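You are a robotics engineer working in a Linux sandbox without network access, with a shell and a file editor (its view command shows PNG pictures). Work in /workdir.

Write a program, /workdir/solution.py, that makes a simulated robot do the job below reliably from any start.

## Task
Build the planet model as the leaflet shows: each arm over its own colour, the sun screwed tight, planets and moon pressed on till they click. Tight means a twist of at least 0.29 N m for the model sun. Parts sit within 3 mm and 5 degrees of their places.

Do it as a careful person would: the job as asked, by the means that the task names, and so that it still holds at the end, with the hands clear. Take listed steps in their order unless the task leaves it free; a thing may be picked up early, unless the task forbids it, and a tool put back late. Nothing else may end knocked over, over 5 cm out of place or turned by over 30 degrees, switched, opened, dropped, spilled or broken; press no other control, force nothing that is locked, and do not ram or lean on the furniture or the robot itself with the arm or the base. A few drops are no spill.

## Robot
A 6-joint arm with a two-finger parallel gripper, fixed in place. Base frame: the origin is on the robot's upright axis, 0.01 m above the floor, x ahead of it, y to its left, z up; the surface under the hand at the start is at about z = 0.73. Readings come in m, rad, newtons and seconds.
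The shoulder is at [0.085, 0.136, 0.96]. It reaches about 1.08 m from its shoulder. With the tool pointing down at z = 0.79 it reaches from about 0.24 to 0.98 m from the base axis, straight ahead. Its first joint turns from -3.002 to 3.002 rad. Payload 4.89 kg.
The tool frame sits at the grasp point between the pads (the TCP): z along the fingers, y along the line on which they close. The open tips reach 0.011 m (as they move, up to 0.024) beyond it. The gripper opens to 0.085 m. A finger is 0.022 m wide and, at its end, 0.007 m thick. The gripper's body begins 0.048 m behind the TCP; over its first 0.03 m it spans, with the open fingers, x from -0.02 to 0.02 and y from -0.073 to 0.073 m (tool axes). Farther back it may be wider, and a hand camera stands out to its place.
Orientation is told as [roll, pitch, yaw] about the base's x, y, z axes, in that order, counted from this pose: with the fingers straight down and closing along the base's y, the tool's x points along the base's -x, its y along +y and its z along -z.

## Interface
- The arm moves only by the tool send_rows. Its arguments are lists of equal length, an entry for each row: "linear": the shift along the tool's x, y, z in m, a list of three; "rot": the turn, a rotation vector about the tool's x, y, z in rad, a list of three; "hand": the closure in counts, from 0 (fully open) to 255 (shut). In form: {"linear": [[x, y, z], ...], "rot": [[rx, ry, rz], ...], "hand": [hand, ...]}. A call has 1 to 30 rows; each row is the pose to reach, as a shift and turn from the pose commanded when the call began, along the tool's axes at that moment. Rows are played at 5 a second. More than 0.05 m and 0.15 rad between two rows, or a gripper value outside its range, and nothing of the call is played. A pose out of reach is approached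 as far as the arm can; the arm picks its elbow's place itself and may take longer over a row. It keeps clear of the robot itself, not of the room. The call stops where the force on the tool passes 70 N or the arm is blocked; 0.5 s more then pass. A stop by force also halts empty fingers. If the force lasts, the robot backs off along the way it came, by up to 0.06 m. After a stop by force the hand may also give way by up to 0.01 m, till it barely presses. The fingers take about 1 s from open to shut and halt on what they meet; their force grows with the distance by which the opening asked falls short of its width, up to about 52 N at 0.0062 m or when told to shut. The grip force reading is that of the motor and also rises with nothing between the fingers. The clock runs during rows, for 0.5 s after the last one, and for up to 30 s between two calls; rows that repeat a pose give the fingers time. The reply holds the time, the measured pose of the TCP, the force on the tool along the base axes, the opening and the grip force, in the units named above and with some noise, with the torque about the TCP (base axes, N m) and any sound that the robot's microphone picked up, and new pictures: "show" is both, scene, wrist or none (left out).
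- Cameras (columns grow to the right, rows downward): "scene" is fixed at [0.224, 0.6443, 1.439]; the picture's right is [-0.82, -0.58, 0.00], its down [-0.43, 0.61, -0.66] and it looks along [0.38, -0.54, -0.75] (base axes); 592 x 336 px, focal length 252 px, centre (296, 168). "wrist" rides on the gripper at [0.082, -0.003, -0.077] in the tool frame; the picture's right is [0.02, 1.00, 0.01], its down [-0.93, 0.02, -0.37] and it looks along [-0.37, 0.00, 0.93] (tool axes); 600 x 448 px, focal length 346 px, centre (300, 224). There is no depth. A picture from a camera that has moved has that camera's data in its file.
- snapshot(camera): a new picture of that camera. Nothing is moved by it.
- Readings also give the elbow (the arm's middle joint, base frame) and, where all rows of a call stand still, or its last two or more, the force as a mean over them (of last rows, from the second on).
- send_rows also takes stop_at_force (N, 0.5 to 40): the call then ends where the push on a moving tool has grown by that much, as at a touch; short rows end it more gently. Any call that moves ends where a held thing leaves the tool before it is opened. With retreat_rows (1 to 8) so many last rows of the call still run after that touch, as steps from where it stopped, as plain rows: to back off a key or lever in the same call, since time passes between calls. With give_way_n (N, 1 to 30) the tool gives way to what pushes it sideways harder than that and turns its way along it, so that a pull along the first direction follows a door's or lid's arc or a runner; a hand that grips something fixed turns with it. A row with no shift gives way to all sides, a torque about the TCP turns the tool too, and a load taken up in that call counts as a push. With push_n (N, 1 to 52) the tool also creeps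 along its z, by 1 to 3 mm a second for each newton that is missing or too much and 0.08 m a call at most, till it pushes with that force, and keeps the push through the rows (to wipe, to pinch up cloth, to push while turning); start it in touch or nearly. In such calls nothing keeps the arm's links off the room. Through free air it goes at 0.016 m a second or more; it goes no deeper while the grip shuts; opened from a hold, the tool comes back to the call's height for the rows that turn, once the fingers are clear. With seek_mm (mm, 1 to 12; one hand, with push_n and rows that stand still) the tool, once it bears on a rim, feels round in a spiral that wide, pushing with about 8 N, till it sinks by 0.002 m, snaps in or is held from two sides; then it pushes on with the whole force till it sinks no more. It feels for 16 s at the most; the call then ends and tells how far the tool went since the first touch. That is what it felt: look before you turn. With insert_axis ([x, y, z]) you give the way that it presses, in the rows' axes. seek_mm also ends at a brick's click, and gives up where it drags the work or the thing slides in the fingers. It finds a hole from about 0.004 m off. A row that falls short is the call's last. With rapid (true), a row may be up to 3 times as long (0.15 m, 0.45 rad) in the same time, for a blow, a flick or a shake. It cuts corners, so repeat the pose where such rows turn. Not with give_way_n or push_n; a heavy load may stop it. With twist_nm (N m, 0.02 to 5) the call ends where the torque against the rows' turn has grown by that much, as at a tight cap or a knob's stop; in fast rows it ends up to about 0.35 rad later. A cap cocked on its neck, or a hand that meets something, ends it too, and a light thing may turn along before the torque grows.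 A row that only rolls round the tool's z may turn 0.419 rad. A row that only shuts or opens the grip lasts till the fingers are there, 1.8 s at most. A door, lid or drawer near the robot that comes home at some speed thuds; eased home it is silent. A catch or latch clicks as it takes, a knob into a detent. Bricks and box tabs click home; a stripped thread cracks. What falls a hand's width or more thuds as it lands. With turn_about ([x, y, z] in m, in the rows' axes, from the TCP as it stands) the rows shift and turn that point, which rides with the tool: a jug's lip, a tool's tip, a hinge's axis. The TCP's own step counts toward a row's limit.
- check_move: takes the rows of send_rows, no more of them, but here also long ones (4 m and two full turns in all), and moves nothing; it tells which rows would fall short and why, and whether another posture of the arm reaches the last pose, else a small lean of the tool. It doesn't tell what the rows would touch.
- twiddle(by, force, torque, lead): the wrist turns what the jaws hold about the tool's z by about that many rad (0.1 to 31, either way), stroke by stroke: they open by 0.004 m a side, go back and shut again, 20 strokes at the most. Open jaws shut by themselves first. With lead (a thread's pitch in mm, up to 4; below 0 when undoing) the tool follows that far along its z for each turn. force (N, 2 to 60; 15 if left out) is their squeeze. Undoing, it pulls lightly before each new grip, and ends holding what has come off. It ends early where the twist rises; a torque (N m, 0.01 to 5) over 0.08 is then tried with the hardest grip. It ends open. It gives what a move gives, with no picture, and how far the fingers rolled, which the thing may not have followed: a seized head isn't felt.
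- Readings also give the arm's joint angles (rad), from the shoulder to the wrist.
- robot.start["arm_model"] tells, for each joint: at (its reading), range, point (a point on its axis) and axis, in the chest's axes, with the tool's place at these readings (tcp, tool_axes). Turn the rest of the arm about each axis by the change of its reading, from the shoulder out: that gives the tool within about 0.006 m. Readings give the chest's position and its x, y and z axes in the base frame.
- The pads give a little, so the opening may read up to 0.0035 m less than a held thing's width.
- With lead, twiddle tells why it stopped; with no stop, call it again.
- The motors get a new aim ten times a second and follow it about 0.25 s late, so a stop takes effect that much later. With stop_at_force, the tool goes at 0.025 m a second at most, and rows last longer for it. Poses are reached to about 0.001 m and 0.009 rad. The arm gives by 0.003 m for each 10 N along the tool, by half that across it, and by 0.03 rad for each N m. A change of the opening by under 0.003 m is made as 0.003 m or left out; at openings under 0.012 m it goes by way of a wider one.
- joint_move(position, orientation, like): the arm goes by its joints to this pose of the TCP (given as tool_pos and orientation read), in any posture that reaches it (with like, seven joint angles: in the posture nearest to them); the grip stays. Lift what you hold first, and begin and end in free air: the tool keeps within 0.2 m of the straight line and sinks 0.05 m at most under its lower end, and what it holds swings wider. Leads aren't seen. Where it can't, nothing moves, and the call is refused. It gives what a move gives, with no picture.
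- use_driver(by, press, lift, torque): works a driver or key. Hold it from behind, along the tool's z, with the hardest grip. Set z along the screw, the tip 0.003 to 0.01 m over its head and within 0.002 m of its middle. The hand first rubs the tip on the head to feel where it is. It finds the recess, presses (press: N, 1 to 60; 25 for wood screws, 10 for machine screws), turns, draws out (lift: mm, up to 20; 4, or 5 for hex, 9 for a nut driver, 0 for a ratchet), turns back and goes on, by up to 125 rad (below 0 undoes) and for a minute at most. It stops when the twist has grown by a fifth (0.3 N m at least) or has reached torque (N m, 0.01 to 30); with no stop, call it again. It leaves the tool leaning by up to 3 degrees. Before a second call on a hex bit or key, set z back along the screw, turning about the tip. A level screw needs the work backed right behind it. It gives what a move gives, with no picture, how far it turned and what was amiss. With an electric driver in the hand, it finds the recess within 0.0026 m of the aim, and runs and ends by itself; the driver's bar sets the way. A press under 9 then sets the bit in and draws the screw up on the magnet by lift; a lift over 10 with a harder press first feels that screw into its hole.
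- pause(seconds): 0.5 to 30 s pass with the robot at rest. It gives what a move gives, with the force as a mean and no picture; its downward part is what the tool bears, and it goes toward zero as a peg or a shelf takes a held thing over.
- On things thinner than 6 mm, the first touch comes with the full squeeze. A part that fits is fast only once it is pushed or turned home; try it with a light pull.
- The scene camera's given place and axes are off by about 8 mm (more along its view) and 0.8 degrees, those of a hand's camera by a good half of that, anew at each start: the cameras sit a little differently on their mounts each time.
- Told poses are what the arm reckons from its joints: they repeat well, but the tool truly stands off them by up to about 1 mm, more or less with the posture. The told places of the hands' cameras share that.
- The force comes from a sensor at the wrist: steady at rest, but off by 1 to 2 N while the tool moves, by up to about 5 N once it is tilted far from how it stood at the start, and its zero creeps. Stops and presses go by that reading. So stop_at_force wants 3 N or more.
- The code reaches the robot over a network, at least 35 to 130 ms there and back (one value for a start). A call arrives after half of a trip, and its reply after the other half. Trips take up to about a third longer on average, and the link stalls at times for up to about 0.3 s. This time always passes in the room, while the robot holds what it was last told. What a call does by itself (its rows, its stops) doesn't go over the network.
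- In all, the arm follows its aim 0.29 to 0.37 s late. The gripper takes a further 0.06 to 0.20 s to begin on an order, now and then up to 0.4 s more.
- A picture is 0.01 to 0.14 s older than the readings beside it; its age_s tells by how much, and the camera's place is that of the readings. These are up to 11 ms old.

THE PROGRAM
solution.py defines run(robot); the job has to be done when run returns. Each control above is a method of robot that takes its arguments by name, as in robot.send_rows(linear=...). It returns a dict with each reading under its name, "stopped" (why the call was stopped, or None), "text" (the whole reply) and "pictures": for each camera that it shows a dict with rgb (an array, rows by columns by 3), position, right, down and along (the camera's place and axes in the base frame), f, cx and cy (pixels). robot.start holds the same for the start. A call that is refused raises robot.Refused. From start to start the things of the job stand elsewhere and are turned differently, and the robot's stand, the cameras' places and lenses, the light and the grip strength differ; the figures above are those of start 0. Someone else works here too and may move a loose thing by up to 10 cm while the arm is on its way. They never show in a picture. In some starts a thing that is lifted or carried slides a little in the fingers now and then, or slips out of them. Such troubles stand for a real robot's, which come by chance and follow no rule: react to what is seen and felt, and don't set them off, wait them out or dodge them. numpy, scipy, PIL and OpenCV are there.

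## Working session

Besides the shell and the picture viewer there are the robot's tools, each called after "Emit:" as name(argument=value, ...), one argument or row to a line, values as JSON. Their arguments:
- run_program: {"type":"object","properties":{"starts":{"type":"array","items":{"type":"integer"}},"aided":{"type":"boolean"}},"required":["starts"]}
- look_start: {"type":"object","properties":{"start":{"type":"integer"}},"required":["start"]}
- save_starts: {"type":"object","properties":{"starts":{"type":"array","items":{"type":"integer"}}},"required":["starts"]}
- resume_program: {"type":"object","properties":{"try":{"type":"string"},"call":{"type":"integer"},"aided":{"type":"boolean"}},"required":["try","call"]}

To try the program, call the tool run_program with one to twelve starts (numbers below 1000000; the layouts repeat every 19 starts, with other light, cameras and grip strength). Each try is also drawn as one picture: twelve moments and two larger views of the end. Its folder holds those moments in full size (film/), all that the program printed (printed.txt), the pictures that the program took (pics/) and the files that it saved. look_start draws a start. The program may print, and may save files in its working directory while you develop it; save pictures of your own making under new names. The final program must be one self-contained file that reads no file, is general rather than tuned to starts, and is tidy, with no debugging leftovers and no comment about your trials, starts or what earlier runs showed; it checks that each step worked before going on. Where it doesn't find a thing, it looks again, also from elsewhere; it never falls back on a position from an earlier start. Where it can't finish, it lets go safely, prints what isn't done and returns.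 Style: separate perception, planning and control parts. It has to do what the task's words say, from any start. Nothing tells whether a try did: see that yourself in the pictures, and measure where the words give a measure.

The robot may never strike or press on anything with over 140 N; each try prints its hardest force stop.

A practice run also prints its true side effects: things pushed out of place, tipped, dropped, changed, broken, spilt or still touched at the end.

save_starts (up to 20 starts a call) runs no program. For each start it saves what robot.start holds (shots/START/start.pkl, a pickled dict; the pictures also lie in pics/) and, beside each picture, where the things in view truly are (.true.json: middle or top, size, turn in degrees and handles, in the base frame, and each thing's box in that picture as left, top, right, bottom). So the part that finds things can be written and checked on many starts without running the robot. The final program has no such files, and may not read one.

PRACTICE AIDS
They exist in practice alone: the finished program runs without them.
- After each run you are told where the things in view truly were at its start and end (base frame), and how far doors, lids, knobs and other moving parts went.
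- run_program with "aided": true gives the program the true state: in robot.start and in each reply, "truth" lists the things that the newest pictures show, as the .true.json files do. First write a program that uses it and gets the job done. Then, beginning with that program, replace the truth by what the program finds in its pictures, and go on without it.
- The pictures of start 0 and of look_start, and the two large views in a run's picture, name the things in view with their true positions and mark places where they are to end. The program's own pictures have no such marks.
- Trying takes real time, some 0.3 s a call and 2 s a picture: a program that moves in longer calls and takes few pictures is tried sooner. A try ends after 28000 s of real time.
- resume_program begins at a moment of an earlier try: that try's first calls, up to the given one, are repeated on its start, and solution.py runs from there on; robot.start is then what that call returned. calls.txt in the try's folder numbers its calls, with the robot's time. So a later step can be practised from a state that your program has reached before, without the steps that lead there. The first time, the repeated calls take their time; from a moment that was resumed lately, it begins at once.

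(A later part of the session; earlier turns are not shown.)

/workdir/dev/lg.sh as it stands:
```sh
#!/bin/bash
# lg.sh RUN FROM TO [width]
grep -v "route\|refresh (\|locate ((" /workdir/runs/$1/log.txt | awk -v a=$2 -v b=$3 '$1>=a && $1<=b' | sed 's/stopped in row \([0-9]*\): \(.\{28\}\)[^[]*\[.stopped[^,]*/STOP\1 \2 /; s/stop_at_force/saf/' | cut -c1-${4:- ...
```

Emit:
run_program(
  starts=[17,11,12,13,16,20,24,25],
  aided=true,
)

```text
start 17: the program ran to its end; ended at 1995 s after 1048 calls; force stops 0; side effects: none; picture: runs/025_start17/film.png
truly, at the start (base frame, m): planet stand middle [0.774, 0.202, 0.83], turned -82.0 degrees; planet arm middle [0.894, 0.522, 0.768], turned 99.0 degrees; planet arm middle [0.843, 0.529, 0.768], turned 93.0 degrees; planet arm middle [0.796, 0.513, 0.768], turned 88.0 degrees; planet arm middle [0.745, 0.514, 0.768], turned -99.0 degrees; planet arm middle [0.679, 0.542, 0.768], turned -115.0 degrees; planet arm middle [0.684, 0.034, 0.768], turned -44.0 degrees; planet arm middle [0.605, 0.59, 0.768], turned -85.0 degrees; planet arm middle [0.616, 0.147, 0.768], turned -82.0 degrees; brass sleeve middle [0.651, 0.304, 0.762], turned -3.0 degrees; planet neptune middle [0.703, -0.084, 0.767], turned 35.0 degrees; planet uranus middle [0.63, -0.208, 0.767], turned -8.0 degrees; planet saturn middle [0.711, -0.22, 0.77], turned -147.0 degrees; planet jupiter middle [0.553, 0.113, 0.764], turned -178.0 degrees; planet venus middle [0.764, -0.085, 0.765], turned 18.0 degrees; planet mercury middle [0.579, -0.224, 0.763], turned -101.0 degrees
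truly, at the end (base frame, m): planet stand middle [0.774, 0.203, 0.83], turned -82.0 degrees; planet arm middle [0.829, 0.274, 0.794], turned 53.0 degrees; planet arm middle [0.838, 0.154, 0.789], turned -37.0 degrees; planet arm middle [0.706, 0.193, 0.817], turned -172.0 degrees; planet arm middle [0.83, 0.21, 0.829], turned 8.0 degrees; planet arm middle [0.768, 0.248, 0.841], turned 98.0 degrees; planet arm middle [0.767, 0.165, 0.853], turned -82.0 degrees; planet arm middle [0.752, 0.22, 0.865], turned 143.0 degrees; planet arm middle [0.762, 0.187, 0.877], turned -127.0 degrees; planet neptune middle [0.703, -0.084, 0.767], turned 35.0 degrees; planet uranus middle [0.63, -0.208, 0.767], turned -8.0 degrees; planet saturn middle [0.711, -0.22, 0.77], turned -147.0 degrees; planet jupiter middle [0.553, 0.113, 0.764], turned -178.0 degrees; planet venus middle [0.764, -0.085, 0.765], turned 18.0 degrees; planet mercury middle [0.579, -0.224, 0.763], turned -101.0 degrees; model moon middle [0.722, 0.337, 0.762], turned 30.0 degrees
solution.py:228: RuntimeWarning: invalid value encountered in sqrt
  rim = circle(np.zeros(3), self.radius / np.sqrt(1 - self.radius ** 2 / (eye @ eye)), 36)
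solution.py:574: RuntimeWarning: Mean of empty slice
  own = np.nanmean(view.colours(hub(arm.patch(None))), 0)

start 11: the program ran to its end; ended at 1914 s after 993 calls; force stops 0; side effects: pl venus arm on the floor; picture: runs/025_start11/film.png
truly, at the start (base frame, m): planet stand middle [0.667, 0.239, 0.815], turned -42.0 degrees; planet arm middle [0.826, 0.572, 0.755], turned -72.0 degrees; planet arm middle [0.698, 0.529, 0.755], turned 86.0 degrees; planet arm middle [0.756, 0.541, 0.755], turned 87.0 degrees; planet arm middle [0.646, 0.522, 0.755], turned 93.0 degrees; planet arm middle [0.576, 0.521, 0.755], turned -93.0 degrees; planet arm middle [0.611, -0.026, 0.755], turned -144.0 degrees; planet arm middle [0.466, 0.538, 0.746], turned 88.0 degrees; planet arm middle [0.549, 0.032, 0.755], turned 106.0 degrees; brass sleeve middle [0.515, 0.362, 0.749], turned 163.0 degrees; planet uranus middle [0.738, -0.178, 0.754], turned -50.0 degrees; planet saturn middle [0.591, -0.117, 0.757], turned 111.0 degrees; planet jupiter middle [0.641, 0.082, 0.759], turned -2.0 degrees; planet earth middle [0.826, 0.331, 0.752], turned 97.0 degrees; model moon middle [0.844, 0.219, 0.748], turned -35.0 degrees; model sun middle [0.623, -0.18, 0.763], turned 71.0 degrees
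truly, at the end (base frame, m): planet stand middle [0.666, 0.241, 0.815], turned -42.0 degrees; planet arm middle [0.662, 0.329, 0.779], turned 93.0 degrees; planet arm middle [0.743, 0.245, 0.791], turned 3.0 degrees; planet arm middle [0.621, 0.192, 0.805], turned -132.0 degrees; planet arm middle [0.703, 0.282, 0.813], turned 48.0 degrees; planet arm middle [0.633, 0.271, 0.826], turned 138.0 degrees; planet arm middle [0.685, 0.208, 0.838], turned -42.0 degrees; planet arm middle [-0.128, 0.592, 0.006], turned 113.0 degrees; planet arm middle [0.549, 0.032, 0.755], turned 106.0 degrees; brass sleeve middle [0.515, 0.362, 0.749], turned 163.0 degrees; planet uranus middle [0.738, -0.178, 0.754], turned -50.0 degrees; planet saturn middle [0.591, -0.117, 0.757], turned 111.0 degrees; planet jupiter middle [0.641, 0.082, 0.759], turned -2.0 degrees; planet earth middle [0.826, 0.331, 0.752], turned 97.0 degrees; model moon middle [0.844, 0.219, 0.748], turned -35.0 degrees; model sun middle [0.623, -0.18, 0.763], turned 71.0 degrees
solution.py:574: RuntimeWarning: Mean of empty slice
  own = np.nanmean(view.colours(hub(arm.patch(None))), 0)

start 12: the program ran to its end; ended at 1391 s after 742 calls; force stops 0; side effects: none; picture: runs/025_start12/film.png
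truly, at the start (base frame, m): planet stand middle [0.744, 0.237, 0.829], turned -84.0 degrees; planet arm middle [0.777, 0.546, 0.769], turned 94.0 degrees; planet arm middle [0.899, 0.54, 0.769], turned -88.0 degrees; planet arm middle [0.838, 0.534, 0.769], turned 98.0 degrees; planet arm middle [0.725, 0.563, 0.769], turned 87.0 degrees; planet arm middle [0.642, 0.62, 0.769], turned -3.0 degrees; planet arm middle [0.578, 0.157, 0.769], turned 120.0 degrees; planet arm middle [0.651, 0.525, 0.769], turned -59.0 degrees; planet arm middle [0.693, 0.098, 0.769], turned -115.0 degrees; brass sleeve middle [0.721, 0.428, 0.764], turned 45.0 degrees; planet neptune middle [0.859, -0.079, 0.768], turned 160.0 degrees; planet uranus middle [0.64, -0.166, 0.768], turned -14.0 degrees; planet saturn middle [0.768, -0.163, 0.771], turned -129.0 degrees; planet jupiter middle [0.608, 0.309, 0.774], turned -155.0 degrees; planet earth middle [0.905, -0.15, 0.758], turned 180.0 degrees; planet venus middle [0.706, -0.172, 0.766], turned 134.0 degrees
truly, at the end (base frame, m): planet stand middle [0.744, 0.237, 0.829], turned -84.0 degrees; planet arm middle [0.798, 0.304, 0.845], turned 51.0 degrees; planet arm middle [0.869, 0.527, 0.765], turned -77.0 degrees; planet arm middle [0.838, 0.534, 0.769], turned 98.0 degrees; planet arm middle [0.725, 0.563, 0.769], turned 87.0 degrees; planet arm middle [0.642, 0.62, 0.769], turned -3.0 degrees; planet arm middle [0.578, 0.157, 0.769], turned 120.0 degrees; planet arm middle [0.651, 0.525, 0.769], turned -59.0 degrees; planet arm middle [0.693, 0.098, 0.769], turned -115.0 degrees; planet neptune middle [0.859, -0.079, 0.768], turned 160.0 degrees; planet uranus middle [0.64, -0.166, 0.768], turned -14.0 degrees; planet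 saturn middle [0.768, -0.163, 0.771], turned -129.0 degrees; planet jupiter middle [0.608, 0.309, 0.774], turned -155.0 degrees; planet mars middle [0.673, -0.117, 0.764], turned 146.0 degrees; planet earth middle [0.905, -0.15, 0.758], turned 180.0 degrees; planet venus middle [0.706, -0.172, 0.766], turned 134.0 degrees

start 13: the program ran to its end; ended at 2097 s after 1090 calls; force stops 0; side effects: pl base on the floor; pl uranus arm on the floor; pl mars arm on the floor; pl earth arm on the floor; picture: runs/025_start13/film.png
truly, at the start (base frame, m): planet stand middle [0.661, 0.143, 0.82], turned 85.0 degrees; planet arm middle [0.834, 0.38, 0.761], turned 73.0 degrees; planet arm middle [0.964, 0.381, 0.761], turned 82.0 degrees; planet arm middle [0.901, 0.383, 0.761], turned 74.0 degrees; planet arm middle [0.8, 0.399, 0.761], turned -102.0 degrees; planet arm middle [0.746, 0.401, 0.761], turned 92.0 degrees; planet arm middle [0.802, -0.032, 0.761], turned -3.0 degrees; planet arm middle [0.661, 0.408, 0.761], turned -104.0 degrees; planet arm middle [0.614, -0.027, 0.761], turned 62.0 degrees; brass sleeve middle [0.681, 0.29, 0.756], turned -43.0 degrees; planet neptune middle [0.605, -0.234, 0.76], turned -126.0 degrees; planet uranus middle [0.824, -0.279, 0.76], turned -103.0 degrees; planet saturn middle [0.844, -0.348, 0.754], turned 163.0 degrees; planet jupiter middle [0.604, -0.123, 0.766], turned 150.0 degrees; planet mars middle [0.777, -0.356, 0.748], turned 73.0 degrees; planet venus middle [0.791, -0.225, 0.758], turned -166.0 degrees
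truly, at the end (base frame, m): planet stand middle [0.287, 0.269, 0.071], turned 46.0 degrees; planet arm middle [0.849, 0.361, 0.757], turned 80.0 degrees; planet arm middle [0.287, 0.345, 0.036], turned 90.0 degrees; planet arm middle [0.334, 0.224, 0.047], turned -44.0 degrees; planet arm middle [0.248, 0.307, 0.06], turned 136.0 degrees; planet arm middle [0.38, 0.477, 0.012], turned 30.0 degrees; planet arm middle [0.334, 0.527, 0.005], turned -104.0 degrees; planet arm middle [0.661, 0.408, 0.761], turned -104.0 degrees; planet arm middle [0.614, -0.027, 0.761], turned 62.0 degrees; brass sleeve middle [0.681, 0.29, 0.756], turned -43.0 degrees; planet saturn middle [0.844, -0.348, 0.754], turned 163.0 degrees; planet jupiter middle [0.604, -0.123, 0.766], turned 150.0 degrees; planet earth middle [0.92, 0.071, 0.758], turned -73.0 degrees; model moon middle [0.92, -0.107, 0.755], turned -147.0 degrees; model sun middle [0.718, -0.348, 0.761], turned -2.0 degrees; planet kit board middle [0.781, 0.097, 0.749], turned -96.0 degrees
solution.py:574: RuntimeWarning: Mean of empty slice
  own = np.nanmean(view.colours(hub(arm.patch(None))), 0)

start 16: the program ran to its end; ended at 1561 s after 884 calls; force stops 0; side effects: pl jupiter arm on the floor; picture: runs/025_start16/film.png
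truly, at the start (base frame, m): planet stand middle [0.678, 0.185, 0.824], turned 178.0 degrees; planet arm middle [0.75, 0.46, 0.763], turned -81.0 degrees; planet arm middle [0.869, 0.445, 0.763], turned -100.0 degrees; planet arm middle [0.8, 0.449, 0.763], turned 88.0 degrees; planet arm middle [0.676, 0.477, 0.763], turned 98.0 degrees; planet arm middle [0.623, 0.433, 0.763], turned 76.0 degrees; planet arm middle [0.559, -0.113, 0.763], turned -66.0 degrees; planet arm middle [0.545, 0.44, 0.763], turned 61.0 degrees; planet arm middle [0.65, 0.016, 0.763], turned 161.0 degrees; brass sleeve middle [0.496, 0.046, 0.749], turned 180.0 degrees; planet neptune middle [0.829, -0.18, 0.762], turned 112.0 degrees; planet uranus middle [0.642, -0.268, 0.762], turned -163.0 degrees; planet saturn middle [0.736, -0.169, 0.773], turned -129.0 degrees; planet jupiter middle [0.528, 0.109, 0.768], turned -114.0 degrees; planet earth middle [0.866, -0.058, 0.752], turned -29.0 degrees; planet venus middle [0.595, -0.233, 0.76], turned -154.0 degrees
truly, at the end (base frame, m): planet stand middle [0.679, 0.185, 0.824], turned 179.0 degrees; planet arm middle [0.739, 0.12, 0.787], turned -47.0 degrees; planet arm middle [0.622, 0.131, 0.797], turned -136.0 degrees; planet arm middle [0.68, 0.253, 0.812], turned 88.0 degrees; planet arm middle [0.134, 0.322, 0.006], turned -58.0 degrees; planet arm middle [0.623, 0.433, 0.763], turned 76.0 degrees; planet arm middle [0.559, -0.113, 0.763], turned -66.0 degrees; planet arm middle [0.545, 0.44, 0.763], turned 61.0 degrees; planet arm middle [0.65, 0.016, 0.763], turned 161.0 degrees; brass sleeve middle [0.496, 0.046, 0.749], turned 180.0 degrees; planet neptune middle [0.829, -0.18, 0.762], turned 112.0 degrees; planet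 uranus middle [0.642, -0.268, 0.762], turned -163.0 degrees; planet saturn middle [0.736, -0.169, 0.773], turned -129.0 degrees; planet jupiter middle [0.528, 0.109, 0.768], turned -114.0 degrees; planet earth middle [0.866, -0.058, 0.752], turned -29.0 degrees; planet venus middle [0.595, -0.233, 0.76], turned -154.0 degrees

start 20: the program ran to its end; ended at 482 s after 257 calls; force stops 0; side effects: none; picture: runs/025_start20/film.png
truly, at the start (base frame, m): planet stand middle [0.639, -0.289, 0.811], turned 32.0 degrees; planet arm middle [0.981, -0.255, 0.754], turned 61.0 degrees; planet arm middle [0.905, -0.169, 0.754], turned 54.0 degrees; planet arm middle [0.945, -0.188, 0.754], turned 54.0 degrees; planet arm middle [0.811, -0.125, 0.754], turned -162.0 degrees; planet arm middle [0.859, 0.016, 0.754], turned 81.0 degrees; planet arm middle [0.413, -0.428, 0.754], turned -134.0 degrees; planet arm middle [0.794, -0.079, 0.754], turned 1.0 degrees; planet arm middle [0.537, -0.387, 0.754], turned -125.0 degrees; brass sleeve middle [0.824, -0.231, 0.748], turned -13.0 degrees; planet neptune middle [0.388, -0.691, 0.744], turned -76.0 degrees; planet uranus middle [0.453, -0.547, 0.753], turned -29.0 degrees; planet saturn middle [0.339, -0.65, 0.747], turned 63.0 degrees; planet jupiter middle [0.594, -0.445, 0.758], turned -24.0 degrees; planet mars middle [0.383, -0.577, 0.749], turned -33.0 degrees; planet earth middle [0.708, -0.529, 0.751], turned 0.0 degrees
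truly, at the end (base frame, m): planet stand middle [0.632, -0.289, 0.811], turned 32.0 degrees; planet arm middle [0.782, -0.251, 0.754], turned 125.0 degrees; planet arm middle [0.608, -0.358, 0.849], turned -109.0 degrees; planet arm middle [0.785, -0.293, 0.755], turned -59.0 degrees; planet arm middle [0.811, -0.125, 0.754], turned -162.0 degrees; planet arm middle [0.859, 0.016, 0.754], turned 81.0 degrees; planet arm middle [0.413, -0.428, 0.754], turned -134.0 degrees; planet arm middle [0.794, -0.079, 0.754], turned 1.0 degrees; planet arm middle [0.537, -0.387, 0.754], turned -125.0 degrees; brass sleeve middle [0.824, -0.232, 0.748], turned -13.0 degrees; planet neptune middle [0.388, -0.691, 0.744], turned -76.0 degrees; planet uranus middle [0.453, -0.547, 0.753], turned -29.0 degrees; planet saturn middle [0.339, -0.65, 0.747], turned 63.0 degrees; planet jupiter middle [0.594, -0.445, 0.758], turned -24.0 degrees; planet mars middle [0.383, -0.577, 0.749], turned -33.0 degrees; planet earth middle [0.708, -0.529, 0.751], turned 0.0 degrees

start 24: the program ran to its end; ended at 2865 s after 1522 calls; force stops 0; side effects: none; picture: runs/025_start24/film.png
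truly, at the start (base frame, m): planet stand middle [0.72, 0.191, 0.831], turned -86.0 degrees; planet arm middle [0.951, 0.483, 0.768], turned 16.0 degrees; planet arm middle [0.76, 0.479, 0.771], turned 92.0 degrees; planet arm middle [0.814, 0.44, 0.771], turned -91.0 degrees; planet arm middle [0.723, 0.466, 0.771], turned 86.0 degrees; planet arm middle [0.661, 0.505, 0.771], turned -121.0 degrees; planet arm middle [0.671, -0.002, 0.771], turned -78.0 degrees; planet arm middle [0.573, 0.486, 0.77], turned 62.0 degrees; planet arm middle [0.589, 0.096, 0.771], turned -50.0 degrees; brass sleeve middle [0.726, 0.336, 0.765], turned -19.0 degrees; planet neptune middle [0.621, -0.167, 0.769], turned -8.0 degrees; planet uranus middle [0.82, -0.235, 0.77], turned 124.0 degrees; planet saturn middle [0.793, -0.131, 0.772], turned 78.0 degrees; planet jupiter middle [0.602, 0.182, 0.775], turned 132.0 degrees; planet mars middle [0.737, -0.26, 0.766], turned -120.0 degrees; planet earth middle [0.903, 0.084, 0.759], turned -160.0 degrees
truly, at the end (base frame, m): planet stand middle [0.722, 0.19, 0.831], turned -86.0 degrees; planet arm middle [0.779, 0.256, 0.795], turned 49.0 degrees; planet arm middle [0.781, 0.14, 0.807], turned -41.0 degrees; planet arm middle [0.789, 0.196, 0.818], turned 4.0 degrees; planet arm middle [0.723, 0.466, 0.771], turned 86.0 degrees; planet arm middle [0.71, 0.312, 0.781], turned 133.0 degrees; planet arm middle [0.714, 0.154, 0.83], turned -86.0 degrees; planet arm middle [0.702, 0.208, 0.842], turned 139.0 degrees; planet arm middle [0.71, 0.176, 0.854], turned -131.0 degrees; brass sleeve middle [0.722, 0.19, 0.86], turned 5.0 degrees; planet neptune middle [0.621, -0.167, 0.769], turned -8.0 degrees; planet uranus middle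 [0.82, -0.235, 0.77], turned 124.0 degrees; planet saturn middle [0.793, -0.131, 0.772], turned 78.0 degrees; planet jupiter middle [0.633, 0.297, 0.775], turned 162.0 degrees; planet mars middle [0.737, -0.26, 0.766], turned -120.0 degrees; planet earth middle [0.903, 0.084, 0.759], turned -160.0 degrees
solution.py:574: RuntimeWarning: Mean of empty slice
  own = np.nanmean(view.colours(hub(arm.patch(None))), 0)

start 25: the program ran to its end; ended at 517 s after 244 calls; force stops 1, the hardest at 70 N; side effects: pl mars arm on the floor; pl sun on the floor; pl base is still touched; picture: runs/025_start25/film.png
truly, at the start (base frame, m): planet stand middle [0.452, 0.582, 0.816], turned 35.0 degrees; planet arm middle [0.354, 0.844, 0.754], turned -49.0 degrees; planet arm middle [0.32, 0.818, 0.754], turned 125.0 degrees; planet arm middle [0.296, 0.762, 0.754], turned 128.0 degrees; planet arm middle [0.224, 0.75, 0.754], turned -44.0 degrees; planet arm middle [0.207, 0.68, 0.754], turned 102.0 degrees; planet arm middle [0.585, 0.294, 0.754], turned -104.0 degrees; planet arm middle [0.16, 0.627, 0.754], turned 136.0 degrees; planet arm middle [0.344, 0.462, 0.754], turned -158.0 degrees; brass sleeve middle [0.175, 0.559, 0.74], turned -124.0 degrees; planet neptune middle [0.894, 0.202, 0.743], turned -111.0 degrees; planet uranus middle [0.754, 0.26, 0.754], turned 7.0 degrees; planet saturn middle [0.83, 0.345, 0.764], turned 70.0 degrees; planet jupiter middle [0.413, 0.417, 0.759], turned -15.0 degrees; planet mars middle [0.595, 0.203, 0.749], turned -25.0 degrees; planet earth middle [0.691, 0.539, 0.752], turned 75.0 degrees
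truly, at the end (base frame, m): planet stand middle [0.268, 0.477, 0.996], turned 55.0 degrees; planet arm middle [0.182, 0.463, 0.952], turned -171.0 degrees; planet arm middle [0.255, 0.555, 0.971], turned 100.0 degrees; planet arm middle [0.259, 0.734, 0.754], turned 161.0 degrees; planet arm middle [0.134, 0.627, 0.754], turned -122.0 degrees; planet arm middle [0.166, 0.309, 0.005], turned -11.0 degrees; planet arm middle [0.732, 0.295, 0.754], turned 64.0 degrees; planet arm middle [-0.037, 0.185, 0.06], turned -120.0 degrees; brass sleeve middle [0.175, 0.559, 0.74], turned -124.0 degrees; planet earth middle [0.691, 0.539, 0.752], turned 75.0 degrees; planet venus middle [0.874, 0.468, 0.741], turned -122.0 degrees; model moon middle [0.752, 0.473, 0.748], turned -178.0 degrees; planet kit board middle [0.481, 0.52, 0.742], turned -46.0 degrees
```

```bash
cd /workdir; for s in 17 11 12 13 16 20 24 25; do echo "== $s"; grep "PRINT\|DROP\|Error" runs/025_start$s/log.txt | awk '{$2=""; print}' | sed 's/PRINT //' | cut -c1-60 | uniq -f1 | tr '\n' ';' | cut -c1-900; echo; done
```

```text
== 17
89  DROP moon;91  moon: it slipped out of the fingers;192  DROP teal arm;194  teal arm: it slipped out of the fingers;685  sun: its hole doesn't find the pin;1048  Not fitted: sun, Jupiter, Saturn, Uranus, Neptune, moo;

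== 11
114  DROP brown arm;116  brown arm: it slipped out of the fingers;226  DROP orange arm;229  orange arm: it doesn't go down the post;294  DROP green arm;297  green arm: it doesn't go down the post;339  DROP yellow arm;341  yellow arm: it slipped out of the fingers;472  yellow arm: it is nowhere to be seen;993  Not fitted: yellow arm, grey arm, sleeve, sun, Jupiter,;

== 12
84  DROP teal arm;86  teal arm: it slipped out of the fingers;221  teal arm: it is nowhere to be seen;742  Not fitted: teal arm, brown arm, orange arm, red arm, g;

== 13
179  DROP blue arm;181  blue arm: it slipped out of the fingers;306  blue arm: it is nowhere to be seen;317  teal arm: it has been moved;332  DROP teal arm;334  teal arm: it slipped out of the fingers;422  teal arm: it doesn't show in its place;462  DROP orange arm;464  orange arm: it slipped out of the fingers;585  DROP green arm;587  green arm: it slipped out of the fingers;598  green arm: the arm stopped on its way;714  green arm: it is nowhere to be seen;1090  Not fitted: green arm, yellow arm, grey arm, sleeve, s;

== 16
156  DROP brown arm;159  brown arm: it doesn't go down the post;201  DROP orange arm;203  orange arm: it slipped out of the fingers;341  orange arm: it is nowhere to be seen;884  Not fitted: orange arm, red arm, green arm, yellow arm,;

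== 20
64  DROP blue arm;66  blue arm: it slipped out of the fingers;87  DROP teal arm;90  teal arm: it slipped out of the fingers;106  brown arm: the stand has been moved;133  brown arm: it doesn't go down the post;257  Not fitted: brown arm, orange arm, red arm, green arm, ;

== 24
236  brown arm: it is nowhere to be seen;786  DROP red arm;788  red arm: it slipped out of the fingers;806  DROP green arm;880  sleeve: it doesn't show in its place;1008  sleeve: it is nowhere to be seen;1522  Not fitted: sleeve, sun, Jupiter, Saturn, Uranus, Nept;

== 25
66  DROP blue arm;68  blue arm: it slipped out of the fingers;170  DROP teal arm;172  teal arm: it slipped out of the fingers;231  teal arm: the arm stopped on its way;244  Stopped: the arm stopped on its way;244  Not fitted: teal arm, brown arm, orange arm, red arm, g;
```

```bash
cd /workdir; grep -v "refresh (\|locate ((" runs/025_start25/log.txt | awk '$1>=227 && $1<=233' | cut -c1-330; echo; grep -v "refresh (\|locate ((" runs/025_start13/log.txt | awk '$1>=595 && $1<=598' | cut -c1-330; echo;  bash dev/lg.sh 025_start11 338 341 170;  bash dev/lg.sh 025_start16 200 203 170
```

```text
 227  486.4     . 13 255  [0.3833, 0.5168, 0.8745] [-0.013, -0.271, 0.804] F [0.4, -0.9, -9.4] T 0.05 w 0.0119  
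 228  487.5     . 2 255 {'show': 'wrist'} [0.3834, 0.5169, 0.8745] [-0.013, -0.271, 0.804] F [-0.4, -1.0, -9.9] T 0.02 w 0.0119  
 228  487.5 route ( <383.4 516.9 874.5 y-133.9 t164.5> <551.3 530.1 860.8 y-104.6 t134.1> 0.0119 []) -> (<383.4 516.9 900.1 y-133.9 t164.5> <551.3 530.1 900.1 y-104.6 t134.1> <551.3 530.1 860.8 y-104.6 t134.1>)  
 229  488.4     . 1 255  [0.3833, 0.5168, 0.9001] [-0.012, -0.281, 0.805] F [-0.4, 0.1, -13.5] T -0.01 w 0.0119  
 230  491.3     . 11 255  [0.5524, 0.5307, 0.9022] [0.742, 0.181, 1.307] F [-0.5, 1.8, -12.0] T 0.21 w 0.0119  
 231  492.3     . 1 255  [0.5526, 0.5314, 0.8931] [0.738, 0.187, 1.307] F [-1.7, 1.5, -5.9] T 0.18 w 0.0115 stopped in row 1: the force on the tool passed its limit at 70 N (the  ['stops so far: 1, the hardest at 70 N', 'stopped in row 1: the force on the tool passed its limit at 70 N (the readings are from after the stop); the 
 231  492.3 PRINT teal arm: the arm stopped on its way
 231  492.3 > install ( teal arm)
 231  492.3 route ( <552.6 531.4 893.1 y-105.1 t136.6> <385.4 654.9 879.0 y-120.2 t145.8> 0.0115 []) -> (<552.6 531.4 940.1 y-105.1 t136.6> <385.4 654.9 940.1 y-120.2 t145.8> <385.4 654.9 879.0 y-120.2 t145.8>)  
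 232  495.0     . 2 255  [0.5525, 0.5313, 0.939] [0.752, 0.192, 1.311] F [0.4, 1.7, -11.4] T 0.19 w 0.0115  ['stops so far: 1, the hardest at 70 N']
 233  499.4     . 12 255  [0.3858, 0.6544, 0.9398] [-0.595, -0.07, 1.042] F [1.5, 0.3, -14.3] T -0.03 w 0.0115  ['stops so far: 1, the hardest at 70 N']

 595 1157.9     . 2 255 {'show': 'wrist'} [0.6077, 0.254, 0.9435] [-0.492, 0.548, 1.37] F [0.3, 1.4, -11.8] T -0.18 w 0.0059  
 595 1157.9 track_stand (<661.8 143.1 747.7 y-4.8 t0.0> v595) -> None  TRUE@595 [0.627, 0.24, 0.857] y82.0 t10 z[0.768, 0.946]
 595 1157.9 shows_mounted (green arm <661.8 143.1 828.6 y85.2 t0.0> 4.691e-05 v595) -> False  TRUE@595 [0.634, 0.278, 0.911] y80.0 t18 z[0.881, 0.941]
 595 1157.9 route ( <607.7 254.0 943.5 y-101.5 t138.8> <656.4 59.8 968.1 y-89.1 t139.4> 0.0059 []) -> (<656.4 59.8 968.1 y-89.1 t139.4>)  
 596 1161.3     . 11 255  [0.6574, 0.059, 0.9687] [0.0, -0.702, 1.593] F [-0.5, -1.1, -11.6] T 0.04 w 0.0051  
 597 1162.5     . 2 255 {'show': 'wrist'} [0.6566, 0.0588, 0.9684] [0.012, -0.703, 1.585] F [-0.2, -1.1, -11.7] T 0.07 w 0.0051  
 597 1162.5 route ( <656.6 58.8 968.4 y-89.2 t139.7> <570.4 161.8 958.3 y-132.9 t135.2> 0.0051 []) -> (<570.4 161.8 958.3 y-132.9 t135.2>)  
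 598 1165.9     . 15 255  [0.5808, 0.1483, 0.9604] [-0.515, -0.44, 0.901] F [0.1, 0.6, 1.2] T -0.06 w 0.0 stopped in row 14: the held thing left the tool; the commanded pose is ['heard: thud, thud, thud, thud', 'stopped in row 14: the held thing left the tool; the commanded pose is now the measured one']
 598 1165.9 PRINT green arm: the arm stopped on its way
 598 1165.9 > install ( green arm)
 598 1165.9 route ( <580.8 148.3 960.4 y-128.4 t141.9> <633.3 118.8 1005.1 y-132.9 t156.5> 0 []) -> (<633.3 118.8 1005.1 y-132.9 t156.5>)  

 338  691.8     . 2 255 {'show': 'wrist'} [0.4618, 0.5078, 0.7576] [0.005, 0.091, 1.011] F [-0.5, 0.1, 1.0] T 0.03 w 0.0288  
 338  691.8 measure_held (yellow arm <464.1 511.6 731.5 y88.0 t0.8> <461.8 507.8 757.6 y-122.1 t174.8> v338 False) -> <463.8 511.9 731.5 y87.4 t0.7>  TRUE@338 [0.466, 0.5
 339  693.4     . 4 255  [0.4616, 0.5077, 0.7988] [0.005, 0.091, 1.011] F [-0.3, 0.8, -0.7] T 0.01 w 0.0288  
 339  693.4 DROP yellow arm
 340  694.9     . 4 255  [0.5257, 0.4253, 0.8418] [0.008, 0.063, 1.527] F [0.2, 0.4, 0.1] T 0.02 w 0.0365  ['heard: thud']
 341  696.7     . 2 255  [0.5257, 0.4254, 0.8419] [0.009, 0.065, 1.527] F [-0.6, 0.2, -0.1] T 0.01 w 0.0  ['heard: thud']
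 341  696.7 PRINT yellow arm: it slipped out of the fingers
 341  696.7 > install ( yellow arm)
 200  388.5     . 4 255  [0.685, 0.4219, 0.8151] [-0.009, 0.004, -1.263] F [-0.6, -1.0, -0.9] T -0.02 w 0.0288  
 201  389.8     . 3 255  [0.6849, 0.4218, 0.9079] [-0.011, 0.004, -1.263] F [-0.5, -1.0, 0.1] T -0.02 w 0.0288  
 201  389.8 DROP orange arm
 202  393.4     . 15 255  [0.6807, 0.2603, 0.9351] [0.0, -0.002, 0.77] F [-0.7, 0.0, 0.2] T -0.01 w 0.0365  
 203  395.1     . 2 255  [0.6807, 0.2603, 0.9352] [0.0, -0.002, 0.77] F [-0.7, -0.1, 0.1] T -0.02 w 0.0  ['heard: thud, thud']
 203  395.1 PRINT orange arm: it slipped out of the fingers
 203  395.1 > install ( orange arm)
```

View /workdir/runs/025_start25/film.png

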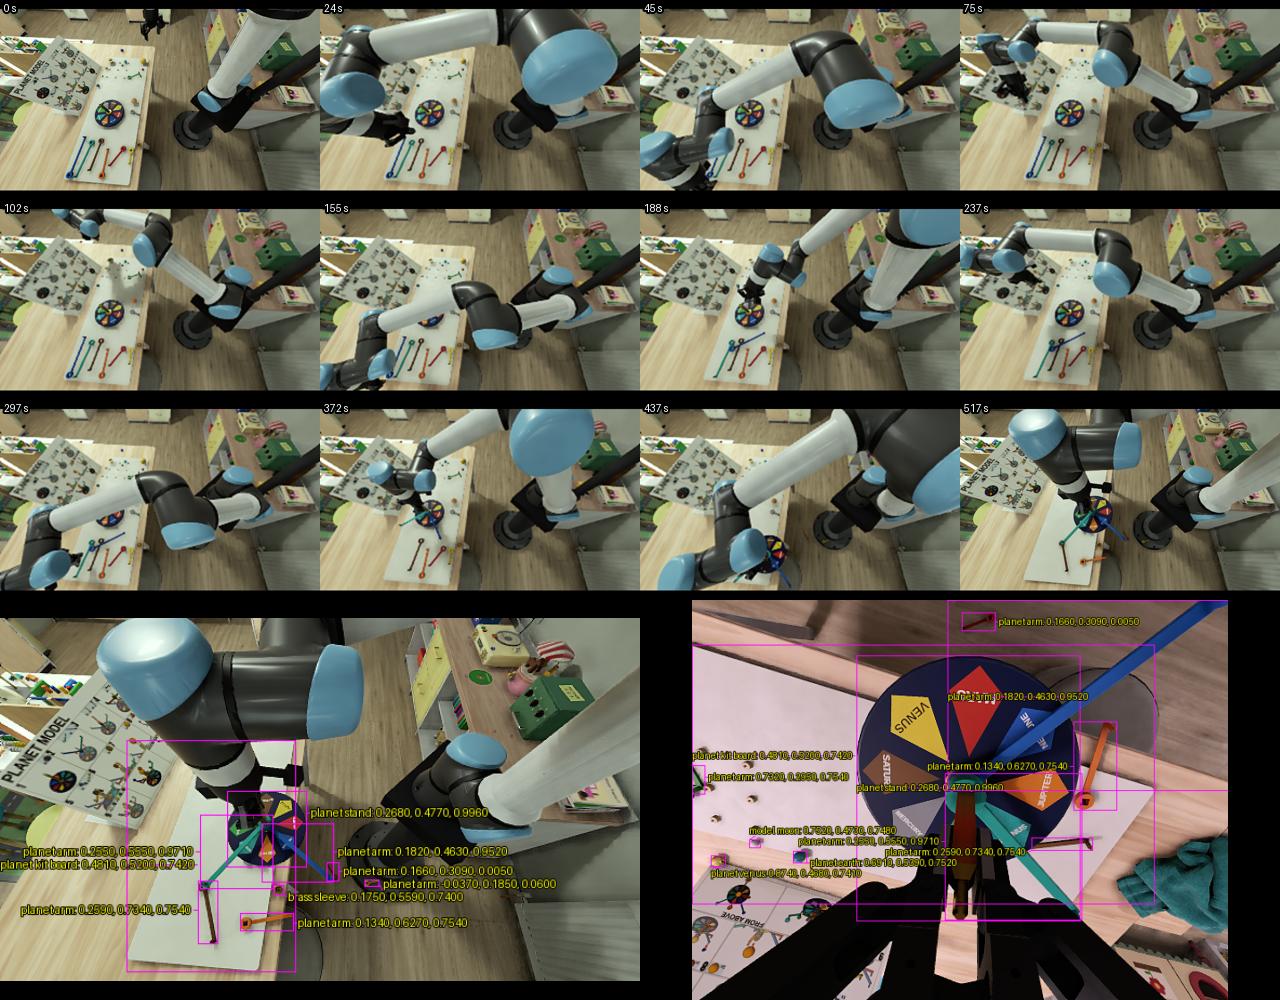

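```bash
cd /workdir; f(){ grep -v "route\|refresh (\|locate ((\|    \. " runs/025_start$1/log.txt | awk -v a=$2 -v b=$3 '$1>=a && $1<=b {$2="";print}' | sed 's/TRUE@[0-9]* //; s/measure_held (\([a-zA-Z ]*\) \(<[^>]*>\) <[^>]*>/held \1 \2/' | cut -c1-${4:-170}; }; echo s17; f 17 610 690 | grep -v "lower" ; f 17 610 690 | grep lower | sed -n '1,4p'; echo s24; f 24 95 240 | head -12; echo; f 24 236 790 | grep "install\|inspect\|shows_m\|PRINT"; echo s12/13; grep -h "locate_on_peg\|shows_mounted (teal" runs/025_start12/log.txt | tail -1 | cut -c1-200; grep -h "shows_mounted (blue" runs/025_start13/log.txt | tail -1 | cut -c1-200
```

```text
s17
611  orient_ball (sun <578.2 -173.6 776.0 y-1.8 t37.6> (v601 v603 v605 v607 v609 v611) <749.3 198.8 753.0 y-93.3 t0.0>) -> (<578.2 -173.6 776.0 y-0.9 t38.1> [-0.6221 -0.0
613  orient_ball (sun <578.2 -173.6 776.0 y-0.9 t38.1> (v601 v603 v605 v607 v609 v611 v613) <749.3 198.8 753.0 y-93.3 t0.0>) -> (<578.2 -173.6 776.0 y2.2 t38.0> [-0.6221 
613  inspect ( sun) -> <578.2 -173.6 776.0 y2.2 t38.0> 4.2s [0.578, -0.173, 0.777] y21.0 t95 z[0.745, 0.809]
613  > rehouse ( sun)
613  grasp ( sun T60 0.601) -> (<0.0 0.0 12.4 y178.2 t159.6> 0.05954)
613  > pick ( sun (<0.0 0.0 12.4 y178.2 t159.6> 0.05954))
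616  confirm (sun <578.2 -173.6 776.0 y2.2 t38.0> v616) -> <577.5 -173.3 776.0 y2.2 t38.0> [0.578, -0.173, 0.777] y21.0 t95 z[0.745, 0.809]
619  held sun <577.5 -173.7 776.0 y2.2 t38.0> v619 False) -> <576.6 -172.2 776.0 y2.2 t38.0> [0.578, -0.172, 0.776] y21.0 t96 z[0.745, 0.808]
620  > set_down ( T60)
622  held sun <631.9 -140.0 819.4 y-0.2 t0.1> v622 True) -> <631.9 -140.2 820.1 y-0.2 t0.1> [0.633, -0.14, 0.82] y21.0 t113 z[0.784, 0.857]
632  identify ( sun (v628 v630 v632)) -> True 0.54
632  orient_ball (sun <632.4 -134.9 775.2 y0.0 t0.0> (v628 v630 v632) <749.3 198.8 753.0 y-93.3 t0.0>) -> (<632.4 -134.9 775.2 y0.0 t0.0> [-0.5365 -0.3262 -0.7783]) [0.63
634  orient_ball (sun <632.6 -135.0 775.2 y0.0 t0.0> (v628 v630 v632 v634) <749.3 198.8 753.0 y-93.3 t0.0>) -> (<632.6 -135.0 775.2 y0.0 t0.0> [-0.5365 -0.3262 -0.7783]) 
636  orient_ball (sun <632.6 -135.2 775.2 y0.0 t0.0> (v628 v630 v632 v634 v636) <749.3 198.8 753.0 y-93.3 t0.0>) -> (<632.6 -135.2 775.2 y0.0 t0.0> [-0.6046 -0.1694 -0.77
638  orient_ball (sun <632.6 -135.2 775.1 y0.0 t0.0> (v628 v630 v632 v634 v636 v638) <749.3 198.8 753.0 y-93.3 t0.0>) -> (<632.6 -135.2 775.1 y0.0 t0.0> [-0.6221 -0.0855 
640  orient_ball (sun <632.6 -135.2 775.1 y0.0 t0.0> (v628 v630 v632 v634 v636 v638 v640) <749.3 198.8 753.0 y-93.3 t0.0>) -> (<632.6 -135.2 775.1 y0.0 t0.0> [-0.5365 -0.
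640  inspect ( sun) -> <632.6 -135.2 775.1 y0.0 t0.0> 2.6s [0.633, -0.135, 0.776] y25.0 t122 z[0.739, 0.813]
640  grasp ( sun T24 -0.242) -> (<0.0 0.0 12.4 y170.0 t180.0> 0.05954)
640  > pick ( sun (<0.0 0.0 12.4 y170.0 t180.0> 0.05954))
643  confirm (sun <632.6 -135.2 775.1 y0.0 t0.0> v643) -> <632.2 -134.7 775.1 y0.0 t0.0> [0.633, -0.135, 0.776] y25.0 t122 z[0.739, 0.813]
646  held sun <632.2 -134.7 775.1 y-0.0 t0.0> v646 False) -> <632.2 -134.1 775.1 y0.0 t0.0> [0.633, -0.134, 0.776] y25.0 t122 z[0.739, 0.813]
649  held sun <773.0 202.2 957.7 y-7.3 t0.1> v649 True) -> <773.1 202.6 958.5 y-7.3 t0.1> [0.633, -0.134, 0.776] y25.0 t122 z[0.739, 0.813]
649  track_stand (<774.4 202.3 753.0 y7.7 t0.0> v649) -> <774.0 202.4 753.0 y7.7 t0.0> [0.774, 0.203, 0.83] y-82.0 t0 z[0.753, 0.907]
685  PRINT sun: its hole doesn't find the pin
685  > set_down ( T61)
688  held sun <656.5 289.6 818.0 y120.3 t0.1> v688 True) -> <656.5 289.7 818.3 y120.3 t0.1> [0.633, -0.134, 0.776] y25.0 t122 z[0.739, 0.813]
624  lower ( <631.6 -139.3 776.8 y-0.0 t0.0> 0.006 3 0.0015) -> -0.000302 end<632.2 -139.3 776.5 y-0.2 t0.1>
652  lower ( <774.0 202.4 914.7 y-178.8 t1.0> 0.01654 4 0.001) -> 0.01407 end<774.5 202.7 928.7 y-178.8 t1.1>
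654  lower ( <774.9 202.4 914.7 y-178.8 t1.0> 0.01654 4 0.001) -> 0.01417 end<775.3 202.5 928.8 y-178.8 t1.2>
656  lower ( <774.4 203.2 914.7 y-178.8 t1.0> 0.01654 4 0.001) -> 0.01437 end<774.4 202.7 929.0 y-178.8 t1.2>
s24
97  identify ( teal arm (v95 v97)) -> True 0.62
97  inspect ( teal arm) -> <763.0 400.9 756.2 y91.9 t0.8> [0.76, 0.479, 0.771] y92.0 t0 z[0.756, 0.785]
97  grasp ( teal arm T1 -1.93) -> (<5.5 0.0 24.2 y20.0 t180.0> 0.04075)
97  > pick ( teal arm (<5.5 0.0 24.2 y20.0 t180.0> 0.04075))
100  confirm (teal arm <763.0 400.9 756.2 y91.9 t0.8> v100) -> <763.1 401.1 756.2 y91.9 t0.8> [0.76, 0.479, 0.771] y92.0 t0 z[0.756, 0.785]
103  held teal arm <764.0 401.4 756.2 y91.9 t0.8> v103 False) -> <764.3 401.0 756.2 y92.3 t0.9> [0.76, 0.479, 0.771] y93.0 t0 z[0.756, 0.785]
108  held teal arm <721.4 190.2 928.1 y-40.9 t0.0> v108 True) -> <721.5 190.4 927.2 y-40.4 t1.6> [0.781, 0.141, 0.942] y-41.0 t1 z[0.928, 0.957]
108  track_stand (<720.8 190.2 756.3 y4.3 t0.0> v108) -> <721.4 190.2 756.3 y4.4 t0.0> [0.721, 0.191, 0.831] y-86.0 t0 z[0.756, 0.905]
110  lower ( <721.4 190.2 841.8 y-40.6 t0.0> 0.068 20 0.005) -> -0.001315 end<720.9 190.5 840.5 y-40.8 t0.1>
114  track_stand (<721.4 190.2 756.3 y4.4 t0.0> v114) -> <721.9 190.5 756.3 y4.4 t0.0> [0.721, 0.191, 0.831] y-86.0 t0 z[0.756, 0.905]
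114  shows_mounted (teal arm <721.9 190.5 793.2 y-40.6 t0.0> 0.04855 v114) -> True [0.78, 0.14, 0.846] y-41.0 t3 z[0.827, 0.865]
114  grasp ( brown arm T1 0 [462]) -> (<0.0 0.0 24.2 y-10.0 t180.0> 0.04075)

236  PRINT brown arm: it is nowhere to be seen
236  > install ( brown arm)
239  shows_mounted (brown arm <722.3 190.1 804.9 y-175.8 t0.0> 0.03692 v239) -> False [0.814, 0.44, 0.771] y-91.0 t0 z[0.756, 0.785]
241  shows_mounted (brown arm <722.5 190.1 804.9 y-175.7 t0.0> 0.03692 v241) -> False [0.814, 0.44, 0.771] y-91.0 t0 z[0.756, 0.785]
245  shows_mounted (brown arm <722.9 189.4 804.9 y-175.7 t0.0> 0.03692 v245) -> False [0.814, 0.44, 0.771] y-91.0 t0 z[0.756, 0.785]
365  PRINT brown arm: it is nowhere to be seen
365  > install ( brown arm)
368  shows_mounted (brown arm <722.0 190.0 804.9 y-175.8 t0.0> 0.03692 v368) -> False [0.814, 0.44, 0.771] y-91.0 t0 z[0.756, 0.785]
370  shows_mounted (brown arm <722.4 190.3 804.9 y-175.7 t0.0> 0.03692 v370) -> False [0.814, 0.44, 0.771] y-91.0 t0 z[0.756, 0.785]
372  shows_mounted (brown arm <722.4 189.4 804.9 y-175.8 t0.0> 0.03692 v372) -> False [0.814, 0.44, 0.771] y-91.0 t0 z[0.756, 0.785]
490  PRINT brown arm: it is nowhere to be seen
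490  > install ( brown arm)
493  shows_mounted (brown arm <722.3 190.0 804.9 y-175.8 t0.0> 0.03692 v493) -> False [0.814, 0.44, 0.771] y-91.0 t0 z[0.756, 0.785]
495  shows_mounted (brown arm <722.2 190.3 804.9 y-175.7 t0.0> 0.03692 v495) -> False [0.814, 0.44, 0.771] y-91.0 t0 z[0.756, 0.785]
499  shows_mounted (brown arm <723.0 189.4 804.9 y-175.6 t0.0> 0.03692 v499) -> False [0.814, 0.44, 0.771] y-91.0 t0 z[0.756, 0.785]
619  PRINT brown arm: it is nowhere to be seen
619  > install ( brown arm)
622  shows_mounted (brown arm <722.1 190.2 804.9 y-175.8 t0.0> 0.03692 v622) -> False [0.814, 0.44, 0.771] y-91.0 t0 z[0.756, 0.785]
624  shows_mounted (brown arm <722.3 190.2 804.9 y-175.7 t0.0> 0.03692 v624) -> False [0.814, 0.44, 0.771] y-91.0 t0 z[0.756, 0.785]
628  shows_mounted (brown arm <723.4 189.3 804.9 y-175.6 t0.0> 0.03692 v628) -> False [0.814, 0.44, 0.771] y-91.0 t0 z[0.756, 0.785]
748  PRINT brown arm: it is nowhere to be seen
748  > install ( brown arm)
751  shows_mounted (brown arm <722.4 190.3 804.9 y-175.8 t0.0> 0.03692 v751) -> False [0.814, 0.44, 0.771] y-91.0 t0 z[0.756, 0.785]
753  shows_mounted (brown arm <722.4 190.3 804.9 y-175.6 t0.0> 0.03692 v753) -> True [0.814, 0.44, 0.771] y-91.0 t0 z[0.756, 0.785]
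753  > install ( orange arm)
759  inspect ( orange arm) -> <815.7 506.4 756.8 y-90.9 t1.2> [0.723, 0.466, 0.771] y86.0 t0 z[0.756, 0.785]
775  shows_mounted (orange arm <721.8 190.4 816.5 y4.2 t0.0> 0.02529 v775) -> True [0.723, 0.466, 0.771] y86.0 t0 z[0.756, 0.785]
775  > install ( red arm)
779  inspect ( red arm) -> <684.5 542.4 756.3 y-121.1 t0.6> [0.661, 0.505, 0.771] y-121.0 t0 z[0.756, 0.785]
788  PRINT red arm: it slipped out of the fingers
788  > install ( red arm)
790  shows_mounted (red arm <722.4 190.1 828.1 y94.3 t0.0> 0.01366 v790) -> True [0.71, 0.312, 0.781] y132.0 t16 z[0.754, 0.808]
790  > install ( green arm)
s12/13
 624 1181.8 locate_on_peg (teal arm <743.3 236.7 791.4 y-39.1 t0.0> 0.1109 (v620 v622 v624)) -> None 1.2s TRUE@624 [0.869, 0.527, 0.765] y-77.0 t90 z[0.745, 0.785]
 308  602.4 shows_mounted (blue arm <660.7 143.1 772.2 y-139.8 t0.0> 0.05644 v308) -> True  TRUE@308 [0.849, 0.361, 0.757] y80.0 t90 z[0.738, 0.776]
```

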